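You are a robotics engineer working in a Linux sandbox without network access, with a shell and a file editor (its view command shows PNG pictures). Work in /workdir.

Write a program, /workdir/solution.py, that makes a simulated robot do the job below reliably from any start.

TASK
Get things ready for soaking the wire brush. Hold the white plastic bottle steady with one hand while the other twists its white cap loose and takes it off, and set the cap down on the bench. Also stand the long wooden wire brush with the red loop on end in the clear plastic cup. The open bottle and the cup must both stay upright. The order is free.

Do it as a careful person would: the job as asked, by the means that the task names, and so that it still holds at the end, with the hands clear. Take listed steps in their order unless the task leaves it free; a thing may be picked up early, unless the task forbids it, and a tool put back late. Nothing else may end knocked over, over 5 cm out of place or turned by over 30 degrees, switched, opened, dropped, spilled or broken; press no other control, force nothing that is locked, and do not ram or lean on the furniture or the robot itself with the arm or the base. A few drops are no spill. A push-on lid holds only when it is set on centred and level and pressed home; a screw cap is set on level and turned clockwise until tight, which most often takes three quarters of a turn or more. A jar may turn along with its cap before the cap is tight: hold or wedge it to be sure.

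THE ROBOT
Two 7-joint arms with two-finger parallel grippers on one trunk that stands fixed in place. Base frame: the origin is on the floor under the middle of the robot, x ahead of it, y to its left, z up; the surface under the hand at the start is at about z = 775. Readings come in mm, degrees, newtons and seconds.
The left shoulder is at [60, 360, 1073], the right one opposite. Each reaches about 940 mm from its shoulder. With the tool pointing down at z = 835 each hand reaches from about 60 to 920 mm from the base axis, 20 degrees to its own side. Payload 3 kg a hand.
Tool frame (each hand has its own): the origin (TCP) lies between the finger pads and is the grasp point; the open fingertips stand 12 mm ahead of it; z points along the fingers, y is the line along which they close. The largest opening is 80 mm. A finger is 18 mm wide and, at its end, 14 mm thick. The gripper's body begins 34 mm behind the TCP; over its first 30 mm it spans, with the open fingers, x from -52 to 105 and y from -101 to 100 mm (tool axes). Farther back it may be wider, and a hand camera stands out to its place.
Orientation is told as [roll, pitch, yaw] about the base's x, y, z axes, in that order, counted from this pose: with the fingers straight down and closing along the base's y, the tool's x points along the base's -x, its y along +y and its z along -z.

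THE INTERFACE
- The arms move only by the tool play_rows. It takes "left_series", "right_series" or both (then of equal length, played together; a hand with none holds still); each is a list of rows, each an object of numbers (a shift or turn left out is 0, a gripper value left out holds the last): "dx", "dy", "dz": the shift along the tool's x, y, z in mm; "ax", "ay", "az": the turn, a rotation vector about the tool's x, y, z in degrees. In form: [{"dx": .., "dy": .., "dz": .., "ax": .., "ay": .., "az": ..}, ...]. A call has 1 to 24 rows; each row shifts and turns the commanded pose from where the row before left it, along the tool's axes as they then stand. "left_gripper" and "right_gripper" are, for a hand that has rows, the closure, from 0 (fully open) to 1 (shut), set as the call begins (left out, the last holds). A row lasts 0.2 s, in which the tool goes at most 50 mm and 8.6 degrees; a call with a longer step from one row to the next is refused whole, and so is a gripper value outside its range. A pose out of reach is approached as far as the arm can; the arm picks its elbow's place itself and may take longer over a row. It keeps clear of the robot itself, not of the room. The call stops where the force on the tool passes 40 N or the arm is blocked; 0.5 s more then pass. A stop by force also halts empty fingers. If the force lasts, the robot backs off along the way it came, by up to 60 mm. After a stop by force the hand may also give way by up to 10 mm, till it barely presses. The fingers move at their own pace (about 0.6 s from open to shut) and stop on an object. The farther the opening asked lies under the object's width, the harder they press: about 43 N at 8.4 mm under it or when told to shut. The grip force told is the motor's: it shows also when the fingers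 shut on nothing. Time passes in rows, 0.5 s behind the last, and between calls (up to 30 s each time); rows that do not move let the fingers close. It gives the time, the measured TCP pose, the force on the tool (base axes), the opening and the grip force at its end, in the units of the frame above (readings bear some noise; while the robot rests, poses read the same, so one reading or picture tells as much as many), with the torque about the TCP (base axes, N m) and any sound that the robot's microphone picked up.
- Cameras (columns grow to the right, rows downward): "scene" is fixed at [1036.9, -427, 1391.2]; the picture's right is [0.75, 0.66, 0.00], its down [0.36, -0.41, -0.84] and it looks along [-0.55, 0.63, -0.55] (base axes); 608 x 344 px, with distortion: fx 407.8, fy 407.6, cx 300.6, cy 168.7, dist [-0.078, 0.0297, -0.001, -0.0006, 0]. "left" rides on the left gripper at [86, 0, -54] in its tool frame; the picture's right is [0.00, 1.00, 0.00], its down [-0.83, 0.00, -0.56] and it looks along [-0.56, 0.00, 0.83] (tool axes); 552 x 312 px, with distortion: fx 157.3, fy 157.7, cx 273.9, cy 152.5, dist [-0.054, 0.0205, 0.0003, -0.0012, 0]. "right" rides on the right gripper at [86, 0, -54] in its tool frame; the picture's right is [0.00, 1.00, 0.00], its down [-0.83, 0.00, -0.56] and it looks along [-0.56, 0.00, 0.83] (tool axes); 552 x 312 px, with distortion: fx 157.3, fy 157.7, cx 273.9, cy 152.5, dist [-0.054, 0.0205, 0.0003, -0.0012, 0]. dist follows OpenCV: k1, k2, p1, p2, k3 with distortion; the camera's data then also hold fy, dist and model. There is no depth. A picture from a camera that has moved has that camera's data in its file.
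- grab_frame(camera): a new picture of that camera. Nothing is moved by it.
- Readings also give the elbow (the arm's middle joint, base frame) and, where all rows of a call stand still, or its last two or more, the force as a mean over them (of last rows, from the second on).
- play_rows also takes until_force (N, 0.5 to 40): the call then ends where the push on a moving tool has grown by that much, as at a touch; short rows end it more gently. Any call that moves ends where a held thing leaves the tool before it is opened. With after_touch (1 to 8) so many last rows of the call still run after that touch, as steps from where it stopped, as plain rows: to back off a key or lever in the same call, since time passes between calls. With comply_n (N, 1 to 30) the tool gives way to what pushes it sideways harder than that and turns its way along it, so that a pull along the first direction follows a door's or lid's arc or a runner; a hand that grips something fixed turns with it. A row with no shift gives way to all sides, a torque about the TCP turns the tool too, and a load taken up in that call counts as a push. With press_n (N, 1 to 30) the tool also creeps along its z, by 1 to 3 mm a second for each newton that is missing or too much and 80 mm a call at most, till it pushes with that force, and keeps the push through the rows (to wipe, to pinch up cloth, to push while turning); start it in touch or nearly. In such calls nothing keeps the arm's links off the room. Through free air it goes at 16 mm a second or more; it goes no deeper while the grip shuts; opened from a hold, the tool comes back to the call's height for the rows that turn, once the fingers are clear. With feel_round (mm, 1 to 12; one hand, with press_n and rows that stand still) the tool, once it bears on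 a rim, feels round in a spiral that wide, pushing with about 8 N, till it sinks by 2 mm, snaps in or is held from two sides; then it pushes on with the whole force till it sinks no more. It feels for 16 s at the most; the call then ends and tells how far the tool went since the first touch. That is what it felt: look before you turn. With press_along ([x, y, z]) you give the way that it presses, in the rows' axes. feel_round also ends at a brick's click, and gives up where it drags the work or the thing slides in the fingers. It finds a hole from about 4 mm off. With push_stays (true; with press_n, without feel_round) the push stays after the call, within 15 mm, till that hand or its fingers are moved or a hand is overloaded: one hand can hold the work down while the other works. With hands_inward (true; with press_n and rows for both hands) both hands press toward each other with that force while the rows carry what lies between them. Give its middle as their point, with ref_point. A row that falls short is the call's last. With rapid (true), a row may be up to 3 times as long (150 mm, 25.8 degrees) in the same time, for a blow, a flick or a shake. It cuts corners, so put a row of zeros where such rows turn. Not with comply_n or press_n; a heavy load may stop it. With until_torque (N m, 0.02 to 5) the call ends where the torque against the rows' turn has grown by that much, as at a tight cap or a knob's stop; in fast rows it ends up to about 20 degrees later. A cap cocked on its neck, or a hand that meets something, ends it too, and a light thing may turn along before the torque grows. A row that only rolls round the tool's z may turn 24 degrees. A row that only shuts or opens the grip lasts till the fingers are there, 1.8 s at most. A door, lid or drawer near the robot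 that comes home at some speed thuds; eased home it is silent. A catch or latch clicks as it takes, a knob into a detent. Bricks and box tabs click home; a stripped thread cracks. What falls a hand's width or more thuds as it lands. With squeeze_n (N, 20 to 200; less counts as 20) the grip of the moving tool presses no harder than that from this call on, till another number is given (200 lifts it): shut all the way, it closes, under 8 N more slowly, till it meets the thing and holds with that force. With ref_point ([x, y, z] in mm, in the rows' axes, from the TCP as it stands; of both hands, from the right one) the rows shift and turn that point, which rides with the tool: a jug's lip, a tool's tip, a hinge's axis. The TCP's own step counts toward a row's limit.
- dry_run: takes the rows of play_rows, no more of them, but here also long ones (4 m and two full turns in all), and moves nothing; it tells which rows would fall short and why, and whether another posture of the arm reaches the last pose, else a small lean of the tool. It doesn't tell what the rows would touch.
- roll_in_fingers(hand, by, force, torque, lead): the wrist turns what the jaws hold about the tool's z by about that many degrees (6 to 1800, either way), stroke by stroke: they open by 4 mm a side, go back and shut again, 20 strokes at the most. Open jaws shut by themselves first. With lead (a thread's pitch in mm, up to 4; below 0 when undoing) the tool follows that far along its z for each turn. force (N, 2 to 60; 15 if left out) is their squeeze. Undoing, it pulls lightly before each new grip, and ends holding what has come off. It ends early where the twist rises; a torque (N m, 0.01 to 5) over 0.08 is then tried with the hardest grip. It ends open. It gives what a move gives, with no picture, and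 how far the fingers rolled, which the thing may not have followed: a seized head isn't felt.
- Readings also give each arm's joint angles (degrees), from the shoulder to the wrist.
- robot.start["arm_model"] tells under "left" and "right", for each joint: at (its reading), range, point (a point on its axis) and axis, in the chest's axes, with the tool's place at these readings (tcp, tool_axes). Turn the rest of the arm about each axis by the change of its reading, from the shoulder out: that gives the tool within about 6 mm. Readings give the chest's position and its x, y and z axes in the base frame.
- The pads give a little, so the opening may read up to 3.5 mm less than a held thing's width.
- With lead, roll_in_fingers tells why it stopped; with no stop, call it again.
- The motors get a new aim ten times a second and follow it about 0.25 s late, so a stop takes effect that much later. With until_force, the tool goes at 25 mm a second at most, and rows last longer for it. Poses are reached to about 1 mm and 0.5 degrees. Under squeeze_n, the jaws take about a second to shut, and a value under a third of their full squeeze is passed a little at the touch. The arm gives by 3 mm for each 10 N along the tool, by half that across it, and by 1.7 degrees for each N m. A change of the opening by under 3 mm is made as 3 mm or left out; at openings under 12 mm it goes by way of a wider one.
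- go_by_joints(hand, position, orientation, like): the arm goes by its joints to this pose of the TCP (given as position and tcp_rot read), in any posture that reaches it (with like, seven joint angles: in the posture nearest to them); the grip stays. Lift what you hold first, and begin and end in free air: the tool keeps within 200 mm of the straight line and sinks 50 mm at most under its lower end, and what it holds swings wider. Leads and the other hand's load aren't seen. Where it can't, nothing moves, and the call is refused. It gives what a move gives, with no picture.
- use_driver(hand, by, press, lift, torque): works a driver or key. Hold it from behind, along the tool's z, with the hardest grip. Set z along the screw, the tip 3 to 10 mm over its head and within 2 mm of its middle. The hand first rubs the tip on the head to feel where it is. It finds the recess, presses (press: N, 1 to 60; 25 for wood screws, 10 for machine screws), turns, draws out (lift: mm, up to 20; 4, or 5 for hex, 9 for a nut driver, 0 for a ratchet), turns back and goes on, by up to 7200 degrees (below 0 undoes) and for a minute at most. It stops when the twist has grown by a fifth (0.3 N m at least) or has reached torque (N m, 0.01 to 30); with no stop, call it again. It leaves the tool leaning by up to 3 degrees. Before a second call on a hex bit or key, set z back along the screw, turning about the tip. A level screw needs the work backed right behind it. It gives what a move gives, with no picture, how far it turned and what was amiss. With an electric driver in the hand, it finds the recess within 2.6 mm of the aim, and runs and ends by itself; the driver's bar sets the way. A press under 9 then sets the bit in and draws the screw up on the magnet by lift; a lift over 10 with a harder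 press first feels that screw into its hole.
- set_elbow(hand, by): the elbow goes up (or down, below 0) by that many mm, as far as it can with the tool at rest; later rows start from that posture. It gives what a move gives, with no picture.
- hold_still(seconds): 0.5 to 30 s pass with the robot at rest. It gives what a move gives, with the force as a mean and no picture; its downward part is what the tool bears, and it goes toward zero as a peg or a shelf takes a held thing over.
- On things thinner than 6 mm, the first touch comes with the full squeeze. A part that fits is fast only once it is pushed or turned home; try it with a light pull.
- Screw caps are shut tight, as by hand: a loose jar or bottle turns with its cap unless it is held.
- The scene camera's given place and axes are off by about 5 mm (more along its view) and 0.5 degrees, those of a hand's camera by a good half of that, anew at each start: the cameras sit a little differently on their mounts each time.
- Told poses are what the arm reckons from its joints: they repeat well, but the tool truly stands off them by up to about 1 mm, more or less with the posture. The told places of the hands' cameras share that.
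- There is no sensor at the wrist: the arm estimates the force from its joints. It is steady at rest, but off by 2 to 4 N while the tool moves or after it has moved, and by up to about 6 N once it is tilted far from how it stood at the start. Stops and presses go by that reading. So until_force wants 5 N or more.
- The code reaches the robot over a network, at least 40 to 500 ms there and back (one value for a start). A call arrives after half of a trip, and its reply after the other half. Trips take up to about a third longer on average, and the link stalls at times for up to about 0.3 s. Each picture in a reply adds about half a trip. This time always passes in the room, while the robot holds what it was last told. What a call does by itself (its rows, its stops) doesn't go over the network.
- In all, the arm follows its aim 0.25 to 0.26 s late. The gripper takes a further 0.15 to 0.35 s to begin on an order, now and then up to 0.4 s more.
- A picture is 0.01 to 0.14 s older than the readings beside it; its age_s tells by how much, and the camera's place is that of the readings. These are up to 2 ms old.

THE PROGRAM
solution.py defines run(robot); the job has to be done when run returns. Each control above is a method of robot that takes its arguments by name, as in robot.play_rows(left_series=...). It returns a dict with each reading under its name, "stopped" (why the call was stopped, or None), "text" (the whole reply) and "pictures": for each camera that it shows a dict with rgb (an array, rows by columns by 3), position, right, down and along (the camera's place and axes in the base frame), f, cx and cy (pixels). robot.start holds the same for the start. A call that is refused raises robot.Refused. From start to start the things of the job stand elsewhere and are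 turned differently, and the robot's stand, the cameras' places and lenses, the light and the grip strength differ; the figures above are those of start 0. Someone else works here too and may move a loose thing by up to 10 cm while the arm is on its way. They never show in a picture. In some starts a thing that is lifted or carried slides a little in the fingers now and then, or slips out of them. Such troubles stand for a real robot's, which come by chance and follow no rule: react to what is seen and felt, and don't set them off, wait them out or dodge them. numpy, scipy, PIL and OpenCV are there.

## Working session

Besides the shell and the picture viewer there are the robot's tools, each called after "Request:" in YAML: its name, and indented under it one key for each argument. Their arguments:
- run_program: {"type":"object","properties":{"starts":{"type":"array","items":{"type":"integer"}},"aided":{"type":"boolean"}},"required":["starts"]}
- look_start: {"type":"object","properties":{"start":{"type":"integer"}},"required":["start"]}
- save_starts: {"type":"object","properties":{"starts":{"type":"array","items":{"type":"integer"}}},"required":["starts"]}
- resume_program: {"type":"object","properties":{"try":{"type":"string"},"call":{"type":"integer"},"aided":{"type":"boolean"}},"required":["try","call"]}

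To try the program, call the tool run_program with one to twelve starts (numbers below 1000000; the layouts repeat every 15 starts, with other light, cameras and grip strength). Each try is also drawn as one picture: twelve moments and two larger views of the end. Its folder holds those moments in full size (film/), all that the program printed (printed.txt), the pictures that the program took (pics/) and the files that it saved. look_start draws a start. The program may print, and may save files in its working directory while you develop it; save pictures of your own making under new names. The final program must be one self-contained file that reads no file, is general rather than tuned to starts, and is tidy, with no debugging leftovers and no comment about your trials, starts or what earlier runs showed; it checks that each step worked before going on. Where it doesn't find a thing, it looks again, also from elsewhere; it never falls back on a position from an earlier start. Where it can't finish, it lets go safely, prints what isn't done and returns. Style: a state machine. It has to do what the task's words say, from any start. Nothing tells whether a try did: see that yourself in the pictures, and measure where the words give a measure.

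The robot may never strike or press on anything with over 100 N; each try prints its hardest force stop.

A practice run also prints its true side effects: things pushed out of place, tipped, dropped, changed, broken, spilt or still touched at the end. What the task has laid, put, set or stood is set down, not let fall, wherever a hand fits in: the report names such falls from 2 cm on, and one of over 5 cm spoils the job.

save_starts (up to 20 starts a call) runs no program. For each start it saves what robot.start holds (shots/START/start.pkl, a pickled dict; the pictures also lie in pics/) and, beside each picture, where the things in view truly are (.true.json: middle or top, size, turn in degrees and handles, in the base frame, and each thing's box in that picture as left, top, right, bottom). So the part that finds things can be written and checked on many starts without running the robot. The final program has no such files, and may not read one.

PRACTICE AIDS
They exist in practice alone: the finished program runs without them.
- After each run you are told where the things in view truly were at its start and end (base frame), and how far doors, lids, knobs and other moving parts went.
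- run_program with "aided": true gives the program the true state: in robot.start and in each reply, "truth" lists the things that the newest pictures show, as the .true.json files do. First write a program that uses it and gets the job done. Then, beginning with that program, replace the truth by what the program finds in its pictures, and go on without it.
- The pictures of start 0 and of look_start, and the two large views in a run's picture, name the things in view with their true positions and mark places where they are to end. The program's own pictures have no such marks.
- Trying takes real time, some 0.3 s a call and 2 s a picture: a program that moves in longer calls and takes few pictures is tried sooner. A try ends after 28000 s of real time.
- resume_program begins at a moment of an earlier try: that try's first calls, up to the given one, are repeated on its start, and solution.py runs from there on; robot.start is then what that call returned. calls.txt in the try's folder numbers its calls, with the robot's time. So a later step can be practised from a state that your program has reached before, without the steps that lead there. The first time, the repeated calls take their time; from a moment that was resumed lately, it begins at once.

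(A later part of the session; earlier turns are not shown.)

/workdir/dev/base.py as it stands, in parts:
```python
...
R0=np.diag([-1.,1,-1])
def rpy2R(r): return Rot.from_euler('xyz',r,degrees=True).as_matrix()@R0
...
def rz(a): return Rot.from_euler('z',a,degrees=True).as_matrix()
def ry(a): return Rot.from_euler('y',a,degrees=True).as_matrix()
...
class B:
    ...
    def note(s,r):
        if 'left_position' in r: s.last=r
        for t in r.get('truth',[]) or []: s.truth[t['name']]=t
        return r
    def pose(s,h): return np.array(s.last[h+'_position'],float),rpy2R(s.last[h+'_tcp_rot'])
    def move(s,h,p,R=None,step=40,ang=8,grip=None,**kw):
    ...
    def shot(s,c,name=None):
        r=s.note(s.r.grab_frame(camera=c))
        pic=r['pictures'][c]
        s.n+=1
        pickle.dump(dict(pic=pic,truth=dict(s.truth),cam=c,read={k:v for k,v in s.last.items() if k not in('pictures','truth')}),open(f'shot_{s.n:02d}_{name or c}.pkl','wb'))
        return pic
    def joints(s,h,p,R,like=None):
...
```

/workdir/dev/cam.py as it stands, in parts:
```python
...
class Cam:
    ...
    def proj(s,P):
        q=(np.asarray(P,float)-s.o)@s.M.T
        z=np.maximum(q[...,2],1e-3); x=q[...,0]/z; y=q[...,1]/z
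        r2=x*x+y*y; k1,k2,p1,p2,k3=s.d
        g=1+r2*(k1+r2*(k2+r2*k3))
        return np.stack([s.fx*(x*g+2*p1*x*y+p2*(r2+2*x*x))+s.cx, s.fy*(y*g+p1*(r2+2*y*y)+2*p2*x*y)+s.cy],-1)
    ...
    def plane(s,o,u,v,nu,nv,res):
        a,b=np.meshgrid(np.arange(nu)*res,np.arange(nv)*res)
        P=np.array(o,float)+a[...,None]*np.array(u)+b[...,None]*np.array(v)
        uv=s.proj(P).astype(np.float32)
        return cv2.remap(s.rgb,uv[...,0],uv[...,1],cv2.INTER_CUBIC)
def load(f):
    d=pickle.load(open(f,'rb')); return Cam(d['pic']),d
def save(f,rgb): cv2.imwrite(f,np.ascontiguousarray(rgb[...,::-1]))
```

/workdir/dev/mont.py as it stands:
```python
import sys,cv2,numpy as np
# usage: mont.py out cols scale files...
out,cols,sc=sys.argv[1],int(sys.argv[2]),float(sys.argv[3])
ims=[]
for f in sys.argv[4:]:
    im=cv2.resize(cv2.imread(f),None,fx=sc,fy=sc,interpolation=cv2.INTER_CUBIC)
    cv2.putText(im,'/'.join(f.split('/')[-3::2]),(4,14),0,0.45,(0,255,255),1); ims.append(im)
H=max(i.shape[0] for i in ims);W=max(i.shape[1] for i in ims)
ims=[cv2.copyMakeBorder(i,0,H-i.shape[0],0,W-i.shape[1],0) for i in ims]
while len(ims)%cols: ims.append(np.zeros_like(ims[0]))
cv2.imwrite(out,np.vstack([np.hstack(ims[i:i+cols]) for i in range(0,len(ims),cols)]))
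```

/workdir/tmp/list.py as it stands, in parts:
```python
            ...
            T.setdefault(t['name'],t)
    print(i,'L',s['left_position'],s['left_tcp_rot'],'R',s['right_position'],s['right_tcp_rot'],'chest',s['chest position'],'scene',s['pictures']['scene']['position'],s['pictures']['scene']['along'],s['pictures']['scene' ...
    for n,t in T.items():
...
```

Request:
run_program:
  starts: [0]
  aided: true

```text
start 0: the program ran to its end; ended at 51 s after 32 calls; force stops 0; side effects: none; picture: runs/003_start0/film.png
truly, at the start (base frame, mm): isopropyl bottle middle [530.0, 115.0, 854.0], turned 54.0 degrees; brass brush middle [803.0, 104.0, 786.0], turned 0.0 degrees; rinse cup middle [698.0, -48.0, 830.0], turned -15.0 degrees; isopropyl bottle cap middle [530.0, 115.0, 928.0], turned 54.0 degrees; filament dryer plug middle [490.0, -140.0, 830.0], turned -6.0 degrees; filament dryer lid middle [670.0, -240.0, 888.0], turned to -0.0 degrees (shut 0.0, open 100.0); grey filament spool middle [572.0, 314.0, 808.0], turned -10.0 degrees; silver filament spool middle [580.0, 516.0, 808.0], turned -57.0 degrees; filament dryer middle [685.0, -240.0, 808.0], turned 90.0 degrees; filament dryer cord middle [490.0, -287.0, 790.0]
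truly, at the end (base frame, mm): isopropyl bottle middle [530.0, 115.0, 854.0], turned 54.0 degrees; brass brush middle [803.0, 104.0, 786.0], turned 0.0 degrees; rinse cup middle [698.0, -48.0, 830.0], turned -15.0 degrees; filament dryer start button middle [818.0, -142.0, 819.0], slid to -0.0 (shut 0.0, open 4.0); spent desiccant canister middle [890.0, -100.0, 801.0], turned 70.0 degrees; filament dryer lid middle [670.0, -240.0, 888.0], turned to -0.0 degrees (shut 0.0, open 100.0); spent desiccant canister middle [940.0, -100.0, 801.0], turned 70.0 degrees; filament dryer middle [685.0, -240.0, 808.0], turned 90.0 degrees; grey filament spool middle [572.0, 314.0, 808.0], turned -10.0 degrees; flush cutters handle middle [905.0, 133.0, 780.0], turned to -0.0 degrees (shut 0.0, open 19.0); silver filament spool middle [580.0, 516.0, 808.0], turned -57.0 degrees; flush cutters handle middle [876.0, 152.0, 780.0], turned to -0.0 degrees (shut 0.0, open 19.0); flush cutters middle [918.0, 186.0, 780.0], turned 57.0 degrees; flush cutters middle [889.0, 205.0, 780.0], turned 57.0 degrees; red filament spool middle [773.0, 326.0, 808.0], turned -12.0 degrees
truly, parts that move: filament dryer lid turns from 0 (shut) to 100 (open) degrees: -0 at the start, -0 to -0 on the way, -0 at the end; winder take up turntable turns from 0 (shut) to 360 (open) degrees: -0 at the start, -0 to -0 on the way, -0 at the end; flush cutters handle turns from 0 (shut) to 19 (open) degrees: -0 at the start, -0 to -0 on the way, -0 at the end; flush cutters handle turns from 0 (shut) to 19 (open) degrees: -0 at the start, -0 to -0 on the way, -0 at the end; filament dryer start button slides from 0 (shut) to 4 (open) mm: -0 at the start, -0 to -0 on the way, -0 at the end
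right to [ 500. -300. 1150.] err [ 0.3  0.4 -0.4] 0.2 [14.4, -20.8, -5.9, 128.8, -2.0, 71.8, 9.5] pics []
left to [ 783.  104. 1000.] err [ 0.  -1.   0.5] 0.2 [13.2, 34.3, 9.1, 85.8, -17.5, 42.7, 31.0] pics []
left to [833. 104. 880.] err [0.4 0.8 0.3] 0.0 [13.5, 55.7, 8.4, 65.3, -15.9, 45.9, 27.1] pics []
left to [833.  84. 880.] err [0.3 0.6 0.2] 0.14 [10.0, 58.6, 17.2, 61.5, -25.7, 49.0, -27.7] pics []
left to [823.  84. 880.] err [ 0.2 -0.4 -0.4] 0.19 [16.0, 55.1, 7.1, 66.2, -15.2, 45.7, 28.9] pics []
left to [833.  94. 830.] err [ 0.   0.2 -0.4] 0.22 [15.0, 64.8, 8.1, 54.6, -13.0, 51.7, 25.2] pics []
left to [ 783.  104. 1000.] err [-0.8 -0.1 -0.2] 0.1 [13.6, 34.1, 8.6, 86.3, -17.3, 42.2, 31.0] pics []
left to [ 773.  104. 1000.] err [ 2.  -1.6  1. ] 39.01 [72.3, 81.5, -93.6, 83.4, 86.2, 75.0, 118.9] pics []
left to [763. 104. 900.] err [ 12.   -0.8 101.1] 39.03 [72.3, 81.5, -93.6, 83.4, 86.2, 75.0, 118.8] pics []
left to [ 773.  104. 1050.] err [  2.   -0.8 -48.9] 39.13 [72.3, 81.5, -93.6, 83.4, 86.2, 75.0, 118.8] pics []
left to [ 500.  350. 1150.] err [-0.5 -0.1 -0.6] 0.22 [97.6, 59.1, -122.0, 125.7, 46.9, 93.8, -38.8] pics []
right joints to [ 796.3 -154.1 1070.4] err [-0.3 -0.3  0. ] 0.23 [-5.8, 42.0, 43.1, 72.1, -62.0, 75.8, -176.7] None 28.5
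right joints to [ 796.3 -154.1 1070.4] err [-0.2 -0.1  0. ] 0.14 [20.7, 34.7, 1.8, 74.2, -36.1, 64.1, -5.1] None 33.3
right joints to [ 796.3 -154.1 1070.4] err [-0.2  0.4 -0.7] 0.28 [42.3, 37.6, -29.0, 75.4, -15.9, 59.2, 76.2] None 36.0
right joints to [ 796.3 -154.1 1070.4] err [0.3 0.3 0.4] 0.13 [14.7, 35.2, 10.5, 73.7, -41.5, 66.0, -93.1] None 40.8
right joints to [ 841.3 -114.4 1070.4] err [ 0.2 -0.4 -0.4] 0.2 [7.1, 34.6, 8.4, 89.0, 134.8, 40.3, -180.9] None 45.8
right joints to [ 841.3 -114.4 1070.4] err [-0.   0.4  0. ] 0.23 [-12.4, 39.7, 34.5, 87.0, 129.3, 31.8, -100.2] None 48.5
```

```bash
cd /workdir; ls runs/003_start0/*.pkl; cat > tmp/prof.py <<'E'
import sys,glob; sys.path.insert(0,'dev')
from cam import *
from base import *
outs=[]
fs=sorted(glob.glob('runs/003_start0/shot_*scene.pkl'))
for f,ax in zip(fs,'xxyyxyy'):
    c,d=load(f)
    p=np.array(d['read']['right_position']); R=rpy2R(d['read']['right_tcp_rot'])
    u=R[:,0] if ax=='x' else R[:,1]; res=.6
    im=c.plane(p-140*u-260*R[:,2],u,R[:,2],int(280/res),int(290/res),res).copy()
    for z in range(-260,30,20):
        y=int((z+260)/res); cv2.putText(im,str(z),(0,y+4),0,.4,(255,0,0))
        for r in range(-120,121,20):
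            x=int((r+140)/res); cv2.circle(im,(x,y),1 if r else 2,(0,0,255),-1)
    outs.append(im)
save('tmp/a.png',np.vstack([np.hstack([outs[0],outs[1],outs[4]]),np.hstack([outs[2],outs[3],outs[6]])]))
outs=[]
for f in sorted(glob.glob('runs/003_start0/shot_*left.pkl'))[:4]:
    c,d=load(f); res=.33
    im=c.plane([803-45,104-130,788],[0,1,0],[1,0,0],int(260/res),int(90/res),res).copy()
    for y in range(-120,121,20):
        cv2.putText(im,str(y),(int((y+130)/res)-10,12),0,.4,(255,0,0))
        for x in (-40,-20,0,20,40): cv2.circle(im,(int((y+130)/res),int((x+45)/res)),1,(0,0,255),-1)
    outs.append(im)
save('tmp/b.png',np.vstack([np.hstack(outs[:2]),np.hstack(outs[2:])]))
E
python3 tmp/prof.py
```

```text
runs/003_start0/shot_01_left.pkl
runs/003_start0/shot_02_left.pkl
runs/003_start0/shot_03_left.pkl
runs/003_start0/shot_04_left.pkl
runs/003_start0/shot_05_left.pkl
runs/003_start0/shot_06_left.pkl
runs/003_start0/shot_07_scene.pkl
runs/003_start0/shot_08_scene.pkl
runs/003_start0/shot_09_scene.pkl
runs/003_start0/shot_10_scene.pkl
runs/003_start0/shot_11_scene.pkl
runs/003_start0/shot_12_scene.pkl
runs/003_start0/shot_13_scene.pkl
runs/003_start0/shot_14_right.pkl
```

View /workdir/tmp/a.png

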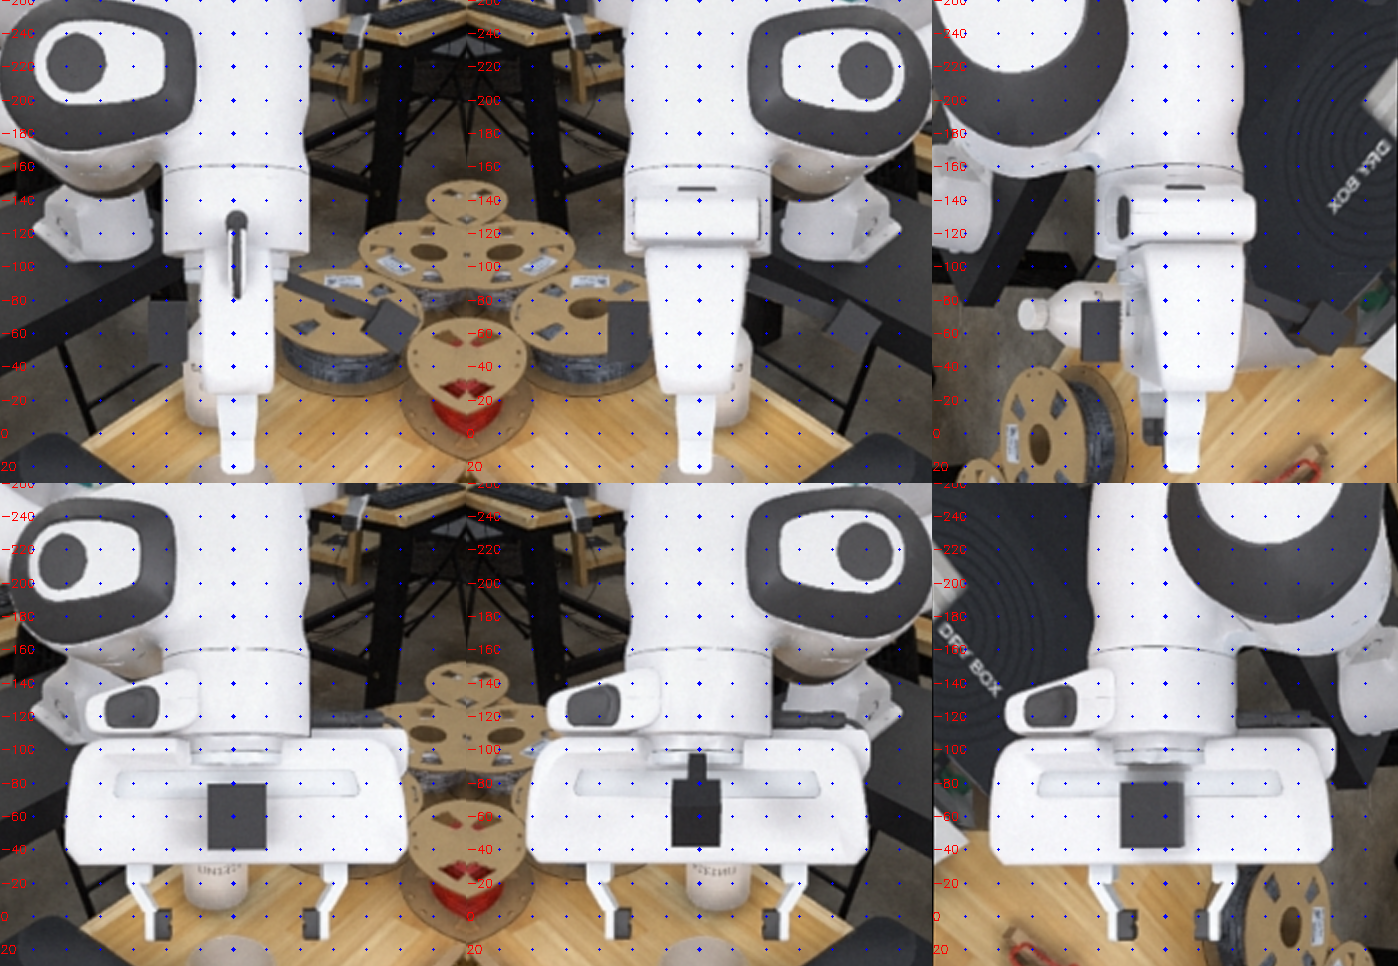

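View /workdir/tmp/b.png

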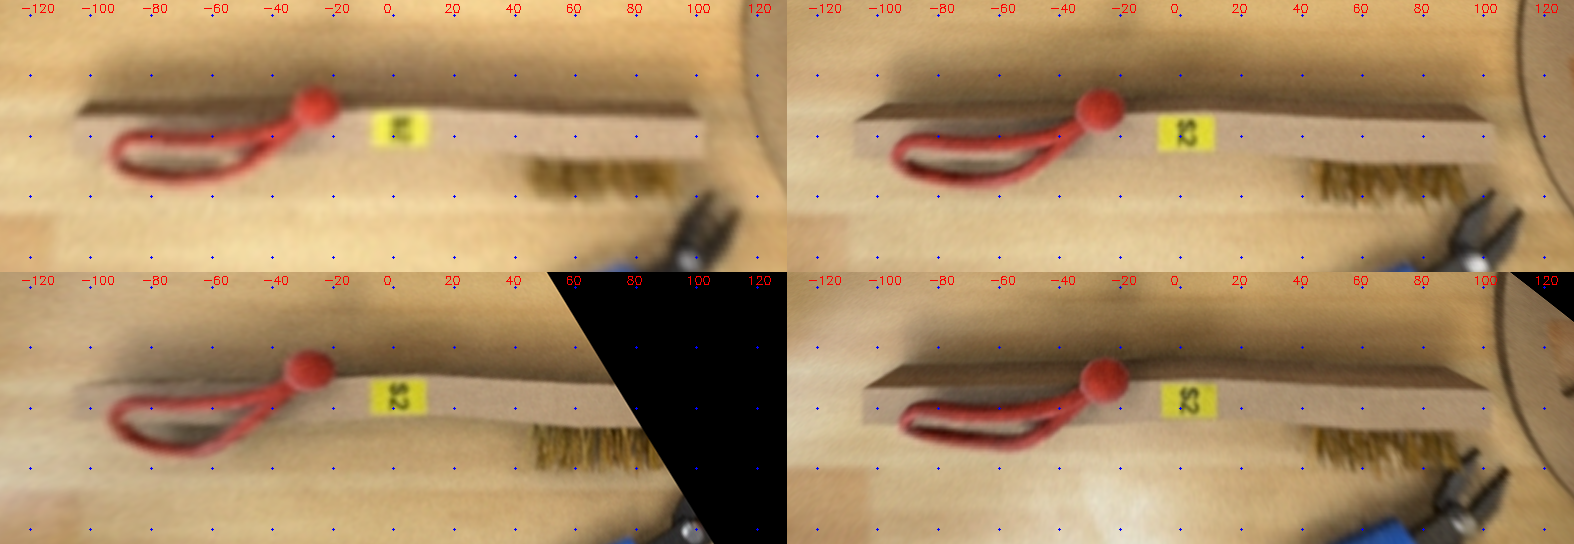

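```bash
cd /workdir; cat > tmp/prof.py <<'E'
import sys,glob; sys.path.insert(0,'dev')
from cam import *
from base import *
def wire(c,im,lo,hi,col,k):
    import itertools
    V=np.array(list(itertools.product(*zip(lo,hi))),float)
    for i in range(8):
        for j in range(i):
            if (V[i]!=V[j]).sum()==1:
                P=V[i]+np.linspace(0,1,20)[:,None]*(V[j]-V[i])
                cv2.polylines(im,[np.round((c.proj(P)+.5)*k-.5).astype(np.int32)],False,col,1)
outs=[]
for i,off in [(7,(-100,-50)),(12,(-50,-50)),(10,(-50,-100)),(13,(0,-50))]:
    s=pickle.load(open(f'shots/{i}/start.pkl','rb')); c=Cam(s['pictures']['scene']); k=4
    im=cv2.resize(c.rgb,None,fx=k,fy=k,interpolation=cv2.INTER_CUBIC)
    o=np.array([*off,0])
    wire(c,im,np.array([530,-365,775])+o,np.array([840,-115,841])+o,(255,0,0),k)
    wire(c,im,np.array([540,-360,841])+o,np.array([795,-120,935])+o,(0,255,0),k)
    u,v=(c.proj(np.array([700,-220,840])+o)*k).astype(int)
    im=cv2.copyMakeBorder(im,400,400,400,400,0)[v+400-300:v+400+300,u+400-400:u+400+400]
    outs.append(im)
save('tmp/a.png',np.vstack([np.hstack(outs[:2]),np.hstack(outs[2:])]))
E
python3 tmp/prof.py
```

```text
(no output)
```

View /workdir/tmp/a.png

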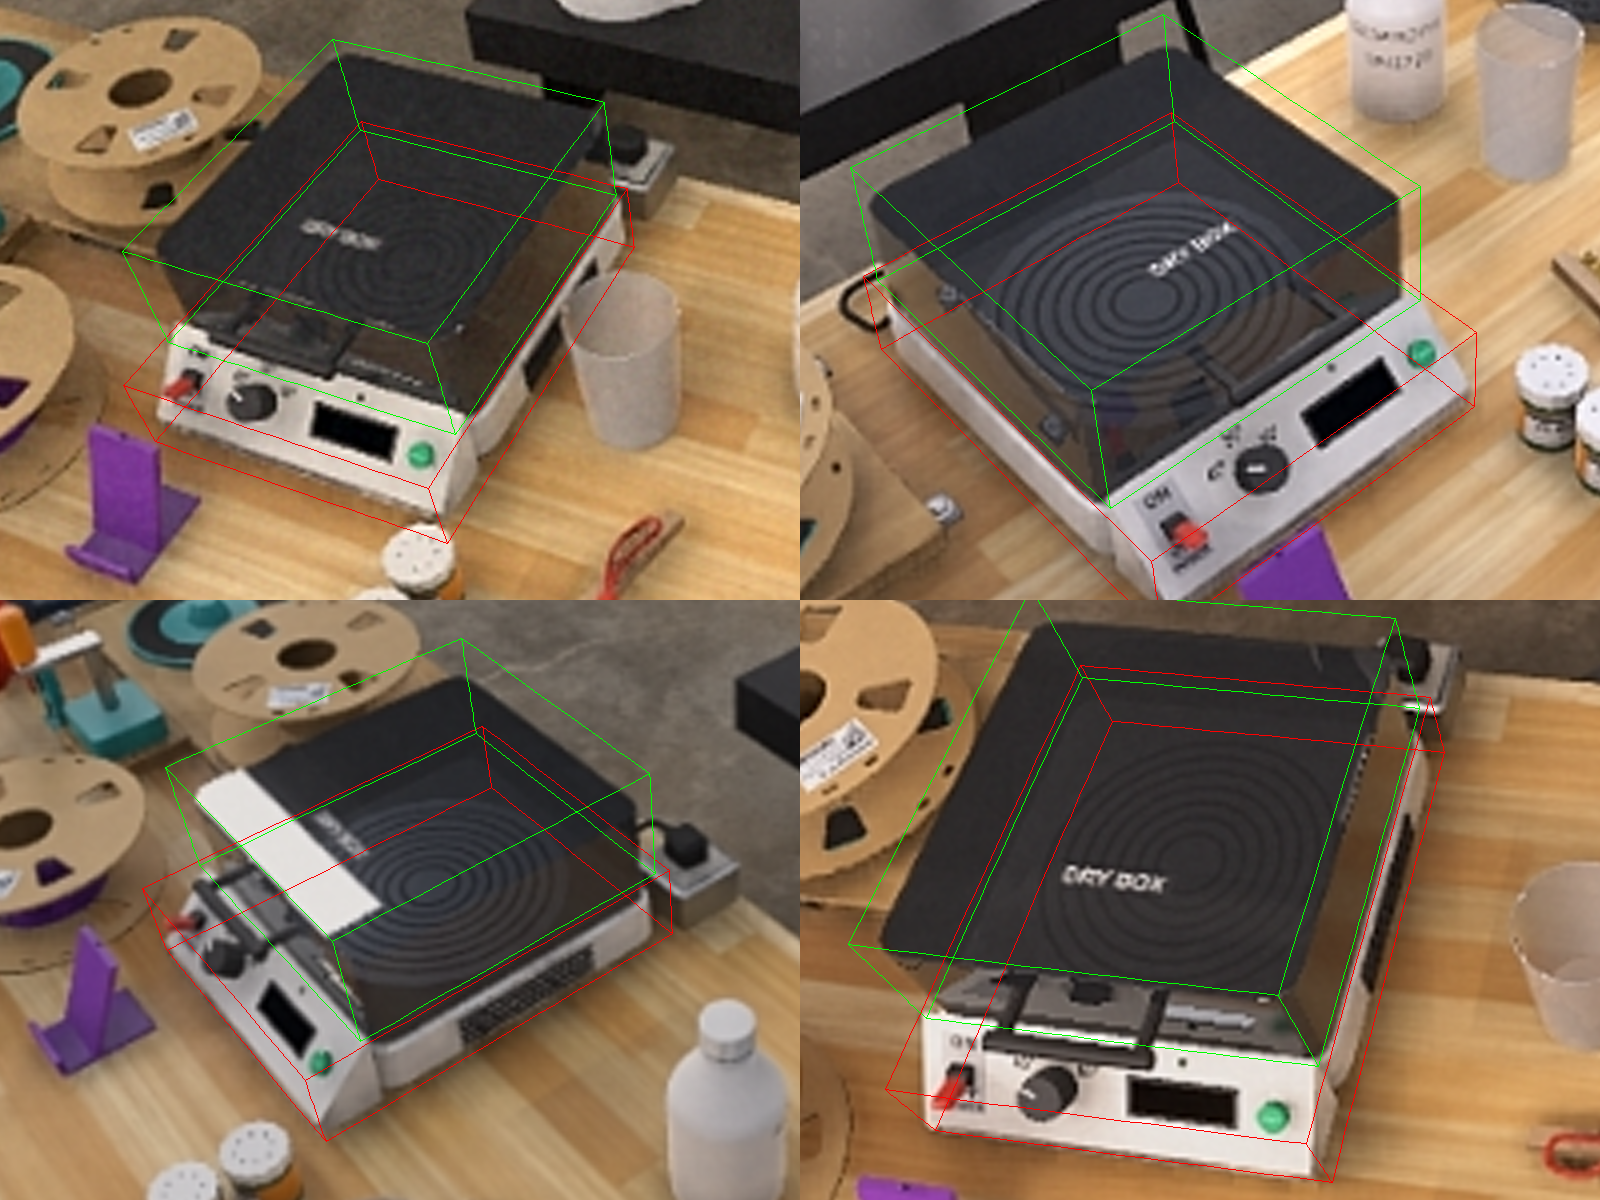

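```bash
cd /workdir; cat > dev/kin.py <<'E'
def turn_about(axis, deg):
    axis=np.asarray(axis,float)
    return Rot.from_rotvec(np.radians(np.asarray(deg,float))[..., None] * axis).as_matrix()

class Arm:
    def __init__(self, start, hand):
        m = start['arm_model'][hand]
        chest, axes = np.array(start['chest position']), np.array(start['chest axes']).T
        self.at = np.array(m['at']); self.lo, self.hi = np.array(m['range']).T
        self.points = np.array(m['point']) @ axes.T + chest
        self.axes = np.array(m['axis']) @ axes.T
        self.axes /= np.linalg.norm(self.axes,axis=1,keepdims=True)
        self.tcp = axes @ m['tcp'] + chest
        self.rot = Rot.from_matrix(axes @ np.array(m['tool_axes']).T).as_matrix()
    def forward(self, q):
        q = np.atleast_2d(q); n = len(q)
        R = np.tile(np.eye(3), (n, 1, 1)); t = np.zeros((n, 3))
        pts, axs = np.empty((n, 7, 3)), np.empty((n, 7, 3))
        for j in range(7):
            pts[:, j] = R @ self.points[j] + t; axs[:, j] = R @ self.axes[j]
            R = R @ turn_about(self.axes[j], q[:, j] - self.at[j])
            t = pts[:, j] - R @ self.points[j]
        return R @ self.tcp + t, R @ self.rot, pts, axs
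    def solve(self, p, R, q, steps=60, ease=1.0):
        q = np.array(np.atleast_2d(q), float)
        for i in range(steps+1):
            pq, Rq, pts, axs = self.forward(q)
            e = np.hstack([(p - pq) / 300, Rot.from_matrix(R @ Rq.transpose(0, 2, 1)).as_rotvec()])
            if i==steps: break
            J = np.concatenate([np.cross(axs, pq[:, None] - pts) / 300, axs], 2).transpose(0, 2, 1)
            Ji = J.transpose(0, 2, 1) @ np.linalg.inv(J @ J.transpose(0, 2, 1) + 2e-3 * np.eye(6))
            push = ease*(np.clip(self.lo + 35 - q, 0, None) - np.clip(q - self.hi + 35, 0, None)) * 0.005 * (i < steps - 8)
            dq = (Ji @ (e - (J @ push[..., None])[..., 0])[..., None])[..., 0] + push
            dq *= np.minimum(1, 0.35 / (np.abs(dq).max(1, keepdims=True) + 1e-9))
            q = np.clip(q + np.degrees(dq), self.lo, self.hi)
        ok = (np.linalg.norm(e[:, :3], axis=1) < 1.5 / 300) & (np.linalg.norm(e[:, 3:], axis=1) < 0.01)
        return q, ok
    def margin(self,q): return np.minimum(q-self.lo,self.hi-q).min(-1)
def hold_rot(az,tilt,up=False):
    # az: heading of fingers
    R=rz(az)@ry(-(90-tilt))@R0
    return R@rz(180) if up else R
E
cat > tmp/t.py <<'E'
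import sys; sys.path.insert(0,'dev')
from base import *
exec(open('dev/kin.py').read())
np.set_printoptions(suppress=True,precision=0,linewidth=150)
s=pickle.load(open('shots/8/start.pkl','rb'))
A=Arm(s,'left')
print(A.forward([-52.2, -82.8, 125.8, 158.4, 32.9, -32.7, 78.0])[0])
rng=np.random.default_rng(0)
for az in (0,-20,-40,-60,-80):
  R=hold_rot(az,20); p=np.array([520,-97,868.])
  q0=np.c_[rng.uniform(-90,90,200),rng.uniform(-40,60,200),rng.uniform(-90,90,200),rng.uniform(60,150,200),rng.uniform(-120,120,200),rng.uniform(0,120,200),rng.uniform(-160,70,200)]
  q,ok=A.solve(p,R,q0)
  q=q[ok]; m=A.margin(q); _,_,pts,_=A.forward(q)
  print(az,ok.sum())
  seen=[]
  for i in np.argsort(-m):
    if all(np.abs(q[i]-x).max()>25 for x in seen) and len(seen)<5:
        seen.append(q[i]); print('  ',q[i],round(m[i]),'elbow',pts[i,3],'wrist',pts[i,5])
E
python3 tmp/t.py
```

```text
[[449. 114. 860.]]
0 157
   [121.  84. -69. 125.   9.  -4.  86.] 15 elbow [ -38.   48. 1076.] wrist [324.  -9. 933.]
   [-59. -84. 111. 125.  10.  -4.  86.] 15 elbow [ -38.   48. 1076.] wrist [323.  -9. 933.]
   [106.  77. -53.  93. 131. -25. -44.] 8 elbow [  37.   35. 1093.] wrist [ 304. -158.  879.]
   [-74. -77. 127.  93. 130. -25. -44.] 8 elbow [  37.   35. 1094.] wrist [ 304. -158.  879.]
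   [ 104.   51.  -56.  115.  -90.   24. -204.] 5 elbow [  59.   77. 1236.] wrist [ 353.  -61. 1014.]
-20 94
   [  91.   39.  -43.  118. -137.   31. -180.] 27 elbow [ 111.  112. 1279.] wrist [ 365.  -41. 1021.]
   [ -83.  -44.  130.  117. -138.   27. -174.] 26 elbow [  89.   96. 1263.] wrist [ 362.  -49. 1021.]
   [  66.   30.  -16.  120. -138.   41. -194.] 15 elbow [ 175.  162. 1306.] wrist [ 372.  -20. 1019.]
   [123.  96. -72. 109. 160.   9. -61.] 3 elbow [ -45.   56. 1016.] wrist [297. -98. 899.]
   [ -20.   71.   69.  128. -162.   75.  115.] 2 elbow [ 376.  392. 1148.] wrist [376.  40. 973.]
-40 0
-60 92
   [  32.   29.   10.  121.  154.   40. -171.] 10 elbow [ 242.  229. 1311.] wrist [ 426.   39. 1020.]
   [  59.   29.  -17.  123.  155.   46. -159.] 9 elbow [ 195.  180. 1310.] wrist [ 410.   32. 1016.]
   [  88.   39.  -46.  125.  158.   53. -143.] 6 elbow [ 126.  117. 1281.] wrist [ 389.   24. 1005.]
   [ -92.  -39.  134.  125.  158.   53. -143.] 6 elbow [ 126.  117. 1281.] wrist [ 389.   24. 1005.]
-80 170
   [   6.   36.   33.  118.  118.   37. -163.] 46 elbow [ 295.  289. 1289.] wrist [ 465.   62. 1018.]
   [  30.   31.    8.  119.  123.   47. -156.] 41 elbow [ 255.  235. 1304.] wrist [ 455.   61. 1014.]
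   [  54.   31.  -18.  121.  127.   56. -149.] 37 elbow [ 216.  187. 1302.] wrist [ 447.   61. 1010.]
   [ -16.   53.   59.  115.  113.   19. -175.] 34 elbow [ 346.  367. 1230.] wrist [ 484.   64. 1021.]
   [  78.   39.  -43.  123.  134.   67. -141.] 30 elbow [ 166.  130. 1280.] wrist [ 436.   62. 1003.]
```

```bash
cd /workdir; cat > dev/p1.py <<'E'
def show(b,tag):
    r=b.last
    print(tag,'t',r['clock'],{k:r[k] for k in r if any(w in k for w in('force','moment','gap','position'))and 'chest' not in k},r['stopped'])
    extra=[l for l in r['text'].split('\n') if not l.startswith(('left_','right_','chest','clock'))]
    print('   ',extra)
    for t in r.get('truth',[]):
        if 'bottle' in t['name']: print('   ',t['name'],t['centre'],t['yaw'],t['tilt'])
def run(robot):
    b=B(robot); A=Arm(robot.start,'left')
    bo=np.array(b.truth['isopropyl bottle']['centre'])
    az=-15; R=hold_rot(az,20); f=np.array([np.cos(np.radians(az)),np.sin(np.radians(az)),0])
    p=np.array([bo[0],bo[1],868])-8*f
    q,ok=A.solve(p,R,[91,39,-43,118,-137,31,-180]); print(q,ok)
    pre=p-70*R[:,2]; hi=pre+[0,0,170]
    q1,ok=A.solve(pre,R,q); q2,ok2=A.solve(hi,R,q1); print(q1,q2,ok,ok2)
    b.move('right',[520,-330,1150],R0)
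    b.joints('left',hi,R,q2[0])
    b.move('left',pre,R,step=25); b.shot('left'); b.shot('scene')
    b.move('left',p-25*R[:,2],R,step=15); b.shot('left')
    b.move('left',p,R,step=5); b.shot('left'); b.shot('scene'); show(b,'around')
    b.note(robot.play_rows(left_series=[{}],left_gripper=1.0,squeeze_n=40)); b.shot('left'); show(b,'held')
    Rc=rz(az+180)@R0
    Rc=rz(az)@R0
    b.move('right',[bo[0],bo[1],1100],Rc)
    b.move('right',[bo[0],bo[1],980],Rc,grip=0.4); b.shot('right'); b.shot('scene')
    b.move('right',[bo[0],bo[1],934],Rc,step=8); b.shot('right'); b.shot('scene'); b.shot('left'); show(b,'on cap')
    b.note(robot.play_rows(right_series=[{}],right_gripper=1.0,squeeze_n=40)); show(b,'cap held')
    for i in range(4):
        b.note(robot.play_rows(right_series=[dict(az=-5)]*2+[{}]*2)); b.shot('scene'); show(b,'turn'); print(b.last['right_tcp_rot'])
    b.note(robot.play_rows(right_series=[{}],right_gripper=0.45))
    b.move('right',[bo[0],bo[1],934],Rc); show(b,'back')
    b.note(robot.roll_in_fingers(hand='right',by=-720,force=25,lead=-3)); show(b,'rolled'); print(b.last['right_tcp_rot']); b.shot('scene'); b.shot('right')
    p,Rq=b.pose('right')
    b.move('right',p+[0,0,40],Rq,step=5,until_force=10); show(b,'lifted'); b.shot('scene'); b.shot('right'); b.shot('left')
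E
cat dev/base.py dev/kin.py dev/p1.py > solution.py
```

```text
(no output)
```

Request:
run_program:
  starts: [8]
  aided: true

```text
start 8: the program ran to its end; ended at 41 s after 38 calls; force stops 0; side effects: ipa bottle is still touched; ipa bottle/cap is still touched; picture: runs/004_start8/film.png
truly, at the start (base frame, mm): isopropyl bottle middle [520.0, -97.0, 854.0], turned -61.0 degrees; brass brush middle [823.0, -90.0, 786.0], turned 76.0 degrees; rinse cup middle [652.0, -16.0, 830.0], turned 86.0 degrees; isopropyl bottle cap middle [520.0, -97.0, 928.0], turned -61.0 degrees; grey filament spool middle [572.0, 214.0, 808.0], turned -10.0 degrees; filament dryer lid middle [670.0, -340.0, 888.0], turned to -0.0 degrees (shut 0.0, open 100.0); red filament spool middle [773.0, 226.0, 808.0], turned -12.0 degrees; filament dryer plug middle [490.0, -240.0, 830.0], turned -6.0 degrees; silver filament spool middle [580.0, 416.0, 808.0], turned -57.0 degrees; filament dryer cord middle [490.0, -387.0, 790.0]; orange filament spool middle [783.0, 427.0, 808.0], turned -71.0 degrees; filament dryer middle [685.0, -340.0, 808.0], turned 90.0 degrees; flush cutters handle middle [876.0, 52.0, 780.0], turned to -0.0 degrees (shut 0.0, open 19.0); flush cutters middle [889.0, 105.0, 780.0], turned 57.0 degrees
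truly, at the end (base frame, mm): isopropyl bottle middle [520.0, -98.0, 854.0], turned -61.0 degrees; brass brush middle [823.0, -90.0, 786.0], turned 76.0 degrees; rinse cup middle [652.0, -16.0, 830.0], turned 86.0 degrees; isopropyl bottle cap middle [520.0, -97.0, 977.0], turned -141.0 degrees; filament dryer plug middle [490.0, -240.0, 830.0], turned -6.0 degrees; filament dryer lid middle [670.0, -340.0, 888.0], turned to -0.0 degrees (shut 0.0, open 100.0); filament dryer cord middle [490.0, -387.0, 790.0]; filament dryer middle [685.0, -340.0, 808.0], turned 90.0 degrees; grey filament spool middle [572.0, 214.0, 808.0], turned -10.0 degrees; filament dryer start button middle [818.0, -242.0, 819.0], slid to -0.0 (shut 0.0, open 4.0); spent desiccant canister middle [890.0, -200.0, 801.0], turned 70.0 degrees; flush cutters handle middle [876.0, 52.0, 780.0], turned to -0.0 degrees (shut 0.0, open 19.0); red filament spool middle [773.0, 226.0, 808.0], turned -12.0 degrees; filament dryer heat dial middle [823.0, -375.0, 824.0], turned to 0.0 degrees (shut 0.0, open 120.0); flush cutters handle middle [905.0, 33.0, 780.0], turned to -0.0 degrees (shut 0.0, open 19.0); spent desiccant canister middle [940.0, -200.0, 801.0], turned 70.0 degrees
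truly, parts that move: filament dryer lid turns from 0 (shut) to 100 (open) degrees: -0 at the start, -0 to -0 on the way, -0 at the end; flush cutters handle turns from 0 (shut) to 19 (open) degrees: -0 at the start, -0 to -0 on the way, -0 at the end; filament dryer heat dial turns from 0 (shut) to 120 (open) degrees: 0 at the start, 0 to 0 on the way, 0 at the end; filament dryer start button slides from 0 (shut) to 4 (open) mm: -0 at the start, -0 to -0 on the way, -0 at the end; flush cutters handle turns from 0 (shut) to 19 (open) degrees: -0 at the start, -0 to -0 on the way, -0 at the end; flush cutters handle turns from 0 (shut) to 19 (open) degrees: -0 at the start, -0 to -0 on the way, -0 at the end
, 'left_contact_force': [0.3, 1.7, -3.6], 'left_mean force': [0.28, 1.58, -3.65], 'left_moment': [-0.09, -0.37, -0.14], 'left_finger_gap': 72.9, 'left_grasp_force': 37.0, 'right_position': [520.1, -97.4, 934.6], 'right_contact_force': [0.3, -1.9, 2.5], 'right_mean force': [0.46, -1.79, 2.42], 'right_moment': [0.3, 0.17, -0.07], 'right_finger_gap': 32.6, 'right_grasp_force': 36.7} None
    ["right joints allow a turn about the tool's z of: [110.0, -250.0]"]
    isopropyl bottle [520.0, -98.0, 854.0] -61.0 0
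    isopropyl bottle cap [520.0, -98.0, 929.0] -21.0 0
[0.0, 0.0, 25.2]
right to [520. -97. 934.] err [-0.2  0.1  0.4] 0.14 [11.1, 8.4, 18.7, 130.6, -4.0, 41.5, 47.7] pics []
back t 28.6 {'left_position': [512.7, -94.3, 867.8], 'left_contact_force': [-0.2, 0.7, -3.9], 'left_moment': [-0.08, -0.4, -0.1], 'left_finger_gap': 72.9, 'left_grasp_force': 37.0, 'right_position': [519.8, -96.9, 934.4], 'right_contact_force': [-0.2, -0.7, -0.7], 'right_moment': [0.14, 0.02, 0.01], 'right_finger_gap': 43.7, 'right_grasp_force': 0.1} None
    ["right joints allow a turn about the tool's z of: [70.0, -290.0]"]
    isopropyl bottle [520.0, -98.0, 854.0] -61.0 0
    isopropyl bottle cap [520.0, -98.0, 929.0] -21.0 0
rolled t 38.5 {'left_position': [512.6, -94.3, 867.8], 'left_contact_force': [0.4, 0.7, -4.0], 'left_moment': [-0.09, -0.44, -0.11], 'left_finger_gap': 72.9, 'left_grasp_force': 37.1, 'right_position': [519.5, -97.2, 941.8], 'right_contact_force': [0.9, -1.1, -1.6], 'right_moment': [0.16, 0.15, -0.17], 'right_finger_gap': 32.9, 'right_grasp_force': 20.9} it has come off its thread and is still held
    ['fingers rolled: -240.0', 'strokes: 2', 'stopped: it has come off its thread and is still held']
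    isopropyl bottle [520.0, -98.0, 854.0] -61.0 0
    isopropyl bottle cap [520.0, -97.0, 936.0] -141.0 0
[0.0, 0.0, -135.1]
right to [519.5 -97.2 981.8] err [0.3 0.7 0.7] 0.1 [-10.4, 4.3, 40.4, 128.5, -3.7, 48.2, -192.5] pics []
lifted t 40.9 {'left_position': [512.6, -94.3, 867.8], 'left_contact_force': [-0.4, 1.3, -3.7], 'left_moment': [-0.07, -0.38, -0.12], 'left_finger_gap': 72.9, 'left_grasp_force': 37.2, 'right_position': [519.8, -96.5, 982.5], 'right_contact_force': [1.7, -2.4, -1.0], 'right_moment': [0.32, 0.19, -0.12], 'right_finger_gap': 32.6, 'right_grasp_force': 36.2} None
    ["right joints allow a turn about the tool's z of: [310.0, -10.0]"]
    isopropyl bottle [520.0, -98.0, 854.0] -61.0 0
    isopropyl bottle cap [520.0, -97.0, 977.0] -141.0 0
```

```bash
cd /workdir; cut -c1-600 runs/004_start8/printed.txt | head -50; ls runs/004_start8/pics/*.png | tr '\n' ' '; P=runs/004_start8/pics; python3 dev/mont.py tmp/a.png 3 1 $(ls $P/*.png | tail -n +4 | grep -v 'xx' | sed -n '1p;3p;4p;5p;7p;8p;9p;10p;11p;15p;16p;17p;18p;19p;20p')
```

```text
[[ 105.54559362   51.08745113  -57.96808606  115.98273011 -127.157644
    20.3771227  -174.36194765]] [ True]
[[ 121.76578623   49.35345468  -67.63434807  126.88948981 -123.51022867
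    18.58058466 -174.05734176]] [[ 135.83821757   54.27752863  -95.93638433  122.63184737 -128.89540682
    -5.88784589 -174.57512378]] [ True] [ True]
right to [ 520. -330. 1150.] err [-0.2  0.   0.2] 0.1 [1.2, -17.7, 2.2, 125.9, 0.8, 71.8, 3.0] pics []
left joints to [ 448.7  -77.9 1061.9] err [-0.4  0.1 -0. ] 0.24 [135.6, 55.2, -95.7, 121.8, -131.8, -6.6, -170.9] None 6.2
left to [448.7 -77.9 891.9] err [-0.3 -0.1  0.2] 0.38 [125.1, 57.9, -71.7, 124.6, -128.1, 11.8, -162.8] pics []
left to [489.6 -88.8 876.6] err [-0.2 -0.6  0. ] 0.29 [116.0, 59.8, -67.3, 117.4, -129.9, 12.3, -162.4] pics []
left to [512.3 -94.9 868. ] err [ 0.7  0.8 -0.3] 0.41 [111.3, 61.3, -65.2, 113.4, -130.5, 13.0, -162.0] pics []
around t 11.6 {'left_position': [513.0, -94.1, 867.7], 'left_contact_force': [0.6, 1.0, -3.2], 'left_moment': [-0.11, -0.41, -0.18], 'left_finger_gap': 79.9, 'left_grasp_force': 0.0, 'right_position': [519.6, -330.0, 1150.1], 'right_contact_force': [0.9, -0.4, -0.9], 'right_moment': [0.07, 0.07, 0.03], 'right_finger_gap': 79.9, 'right_grasp_force': 0.0} None
    ["left joints allow a turn about the tool's z of: [100.0, -320.0]"]
    isopropyl bottle [520.0, -97.0, 854.0] -61.0 0
    isopropyl bottle cap [520.0, -97.0, 928.0] -61.0 0
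held t 13.3 {'left_position': [512.8, -94.0, 867.9], 'left_contact_force': [0.7, 1.1, -3.1], 'left_mean force': [0.72, 1.15, -3.08], 'left_moment': [-0.14, -0.41, -0.18], 'left_finger_gap': 72.9, 'left_grasp_force': 36.9, 'right_position': [519.7, -330.0, 1150.1], 'right_contact_force': [1.0, -0.5, -1.0], 'right_mean force': [0.96, -0.39, -1.06], 'right_moment': [0.06, 0.07, 0.03], 'right_finger_gap': 79.9, 'right_grasp_force': 0.1} None
    ["left joints allow a turn about the tool's z of: [100.0, -320.0]"]
    isopropyl bottle [520.0, -97.0, 854.0] -61.0 0
    isopropyl bottle cap [520.0, -98.0, 929.0] -61.0 0
right to [ 520.  -97. 1100.] err [-0.1  0.   0.6] 0.22 [9.8, -4.5, 19.6, 119.2, 1.5, 65.0, 43.7] pics []
right to [520. -97. 980.] err [-0.5  0.  -0.5] 0.1 [10.2, 3.8, 19.7, 128.6, -1.6, 48.0, 45.9] pics []
right to [520. -97. 934.] err [0.  0.2 0. ] 0.1 [10.6, 8.6, 19.2, 130.4, -4.1, 41.7, 47.7] pics []
on cap t 18.5 {'left_position': [512.6, -94.3, 867.8], 'left_contact_force': [-0.6, 1.3, -3.4], 'left_moment': [-0.09, -0.39, -0.18], 'left_finger_gap': 72.9, 'left_grasp_force': 36.8, 'right_position': [520.0, -96.8, 934.0], 'right_contact_force': [-1.5, 0.1, -1.6], 'right_moment': [0.09, -0.05, 0.12], 'right_finger_gap': 48.1, 'right_grasp_force': 0.1} None
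    ["right joints allow a turn about the tool's z of: [70.0, -290.0]"]
    isopropyl bottle [520.0, -98.0, 854.0] -61.0 0
    isopropyl bottle cap [520.0, -98.0, 929.0] -61.0 0
cap held t 20.0 {'left_position': [512.8, -94.1, 867.8], 'left_contact_force': [-0.2, 2.4, -3.6], 'left_mean force': [-0.28, 1.64, -3.46], 'left_moment': [-0.15, -0.43, -0.19], 'left_finger_gap': 72.9, 'left_grasp_force': 37.2, 'right_position': [520.0, -97.1, 934.2], 'right_contact_force': [-1.3, -1.0, -1.5], 'right_mean force': [-1.3, -0.36, -1.65], 'right_moment': [0.03, -0.11, -0.02], 'right_finger_gap': 32.6, 'right_grasp_force': 36.8} None
    ["right joints allow a turn about the tool's z of: [70.0, -290.0]"]
    isopropyl bottle [520.0, -97.0, 854.0] -61.0 0
    isopropyl bottle cap [520.0, -97.0, 929.0] -61.0 0
turn t 21.4 {'left_position': [512.8, -94.1, 867.8], 'left_contact_force': [-0.5, 0.9, -3.6], 'left_mean force': [-0.4, 0.96, -3.68], 'left_moment': [-0.07, -0.37, 0.13], 'left_finger_gap': 72.9, 'left_grasp_force': 37.1, 'right_position': [520.1, -97.1, 934.4], 'right_contact_force': [0.0, 0.9, -0.6], 'right_mean force': [0.08, 0.74, -0.63], 'right_moment': [-0.01, -0.1, -0.2], 'right_finger_gap': 32.6, 'right_grasp_force': 36.6} None
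    ["right joints allow a turn about the tool's z of: [80.0, -280.0]"]
    isopropyl bottle [520.0, -97.0, 854.0] -61.0 0
    isopropyl bottle cap [520.0, -97.0, 929.0] -52.0 0
[0.0, 0.1, -5.6]
turn t 22.9 {'left_position': [512.8, -94.1, 867.8], 'left_contact_force': [-0.3, 1.3, -3.5], 'left_mean force': [-0.16, 1.2, -3.57], 'left_moment': [-0.05, -0.39, -0.03], 'left_finger_gap': 72.9, 'left_grasp_force': 37.0, 'right_position': [520.1, -97.1, 934.5], 'right_contact_force': [2.4, 0.4, 0.1], 'right_mean force': [2.34, 0.41, 0.27], 'right_moment': [0.1, 0.31, -0.05], 'right_finger_gap': 32.6, 'right_grasp_force': 36.5} None
    ["right joints allow a turn about the tool's z of: [90.0, -270.0]"]
    isopropyl bottle [520.0, -97.0, 854.0] -61.0 0
    isopropyl bottle cap [520.0, -98.0, 929.0] -41.0 0
[0.1, 0.1, 4.8]
turn t 24.3 {'left_position': [512.8, -94.2, 867.8], 'left_contact_force': [0.4, 1.4, -3.5], 'left_mean force': [0.23, 1.53, -3.58], 'left_moment': [-0.08, -0.37, -0.12], 'left_finger_gap': 72.9, 'left_grasp_force': 37.2, 'right_position': [520.2, -97.4, 934.5], 'right_contact_force': [0.4, 1.2, 3.3], 'right_mean force': [0.59, 1.18, 2.54], 'right_moment': [-0.25, 0.18, -0.02], 'right_finger_gap': 32.6, 'right_grasp_force': 37.0} None
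    ["right joints allow a turn about the tool's z of: [100.0, -260.0]"]
    isopropyl bottle [520.0, -97.0, 854.0] -61.0 0
    isopropyl bottle cap [520.0, -98.0, 929.0] -31.0 0
[0.1, 0.0, 14.9]
turn t 25.8 {'left_position': [512.8, -94.2, 867.8], 'left_contact_force': [0.3, 1.7, -3.6], 'left_mean force': [0.28, 1.58, -3.65], 'left_moment': [-0.09, -0.37, -0.14], 'left_finger_gap': 72.9, 'left_grasp_force': 37.0, 'right_position': [520.1, -97.4, 934.6], 'right_contact_force': [0.3, -1.9, 2.5], 'right_mean force': [0.46, -1.79, 2.42], 'right_moment': [0.3, 0.17, -0.07], 'right_finger_gap': 32.6, 'right_grasp_force': 36.7} None
    ["right joints allow a turn about the tool's z of: [110.0, -250.0]"]
    isopropyl bottle [520.0, -98.0, 854.0] -61.0 0
    isopropyl bottle cap [520.0, -98.0, 929.0] -21.0 0
[0.0, 0.0, 25.2]
right to [520. -97. 934.] err [-0.2  0.1  0.4] 0.14 [11.1, 8.4, 18.7, 130.6, -4.0, 41.5, 47.7] pics []
runs/004_start8/pics/000_left.png runs/004_start8/pics/000_right.png runs/004_start8/pics/000_scene.png runs/004_start8/pics/005_left.png runs/004_start8/pics/006_scene.png runs/004_start8/pics/008_left.png runs/004_start8/pics/010_left.png runs/004_start8/pics/011_scene.png runs/004_start8/pics/013_left.png runs/004_start8/pics/016_right.png runs/004_start8/pics/017_scene.png runs/004_start8/pics/019_right.png runs/004_start8/pics/020_scene.png runs/004_start8/pics/021_left.png runs/004_start8/pics/024_scene.png runs/004_start8/pics/026_scene.png runs/004_start8/pics/028_scene.png runs/004_start8/pics/030_scene.png runs/004_start8/pics/035_scene.png runs/004_start8/pics/036_right.png runs/004_start8/pics/038_scene.png runs/004_start8/pics/039_right.png runs/004_start8/pics/040_left.png 
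```

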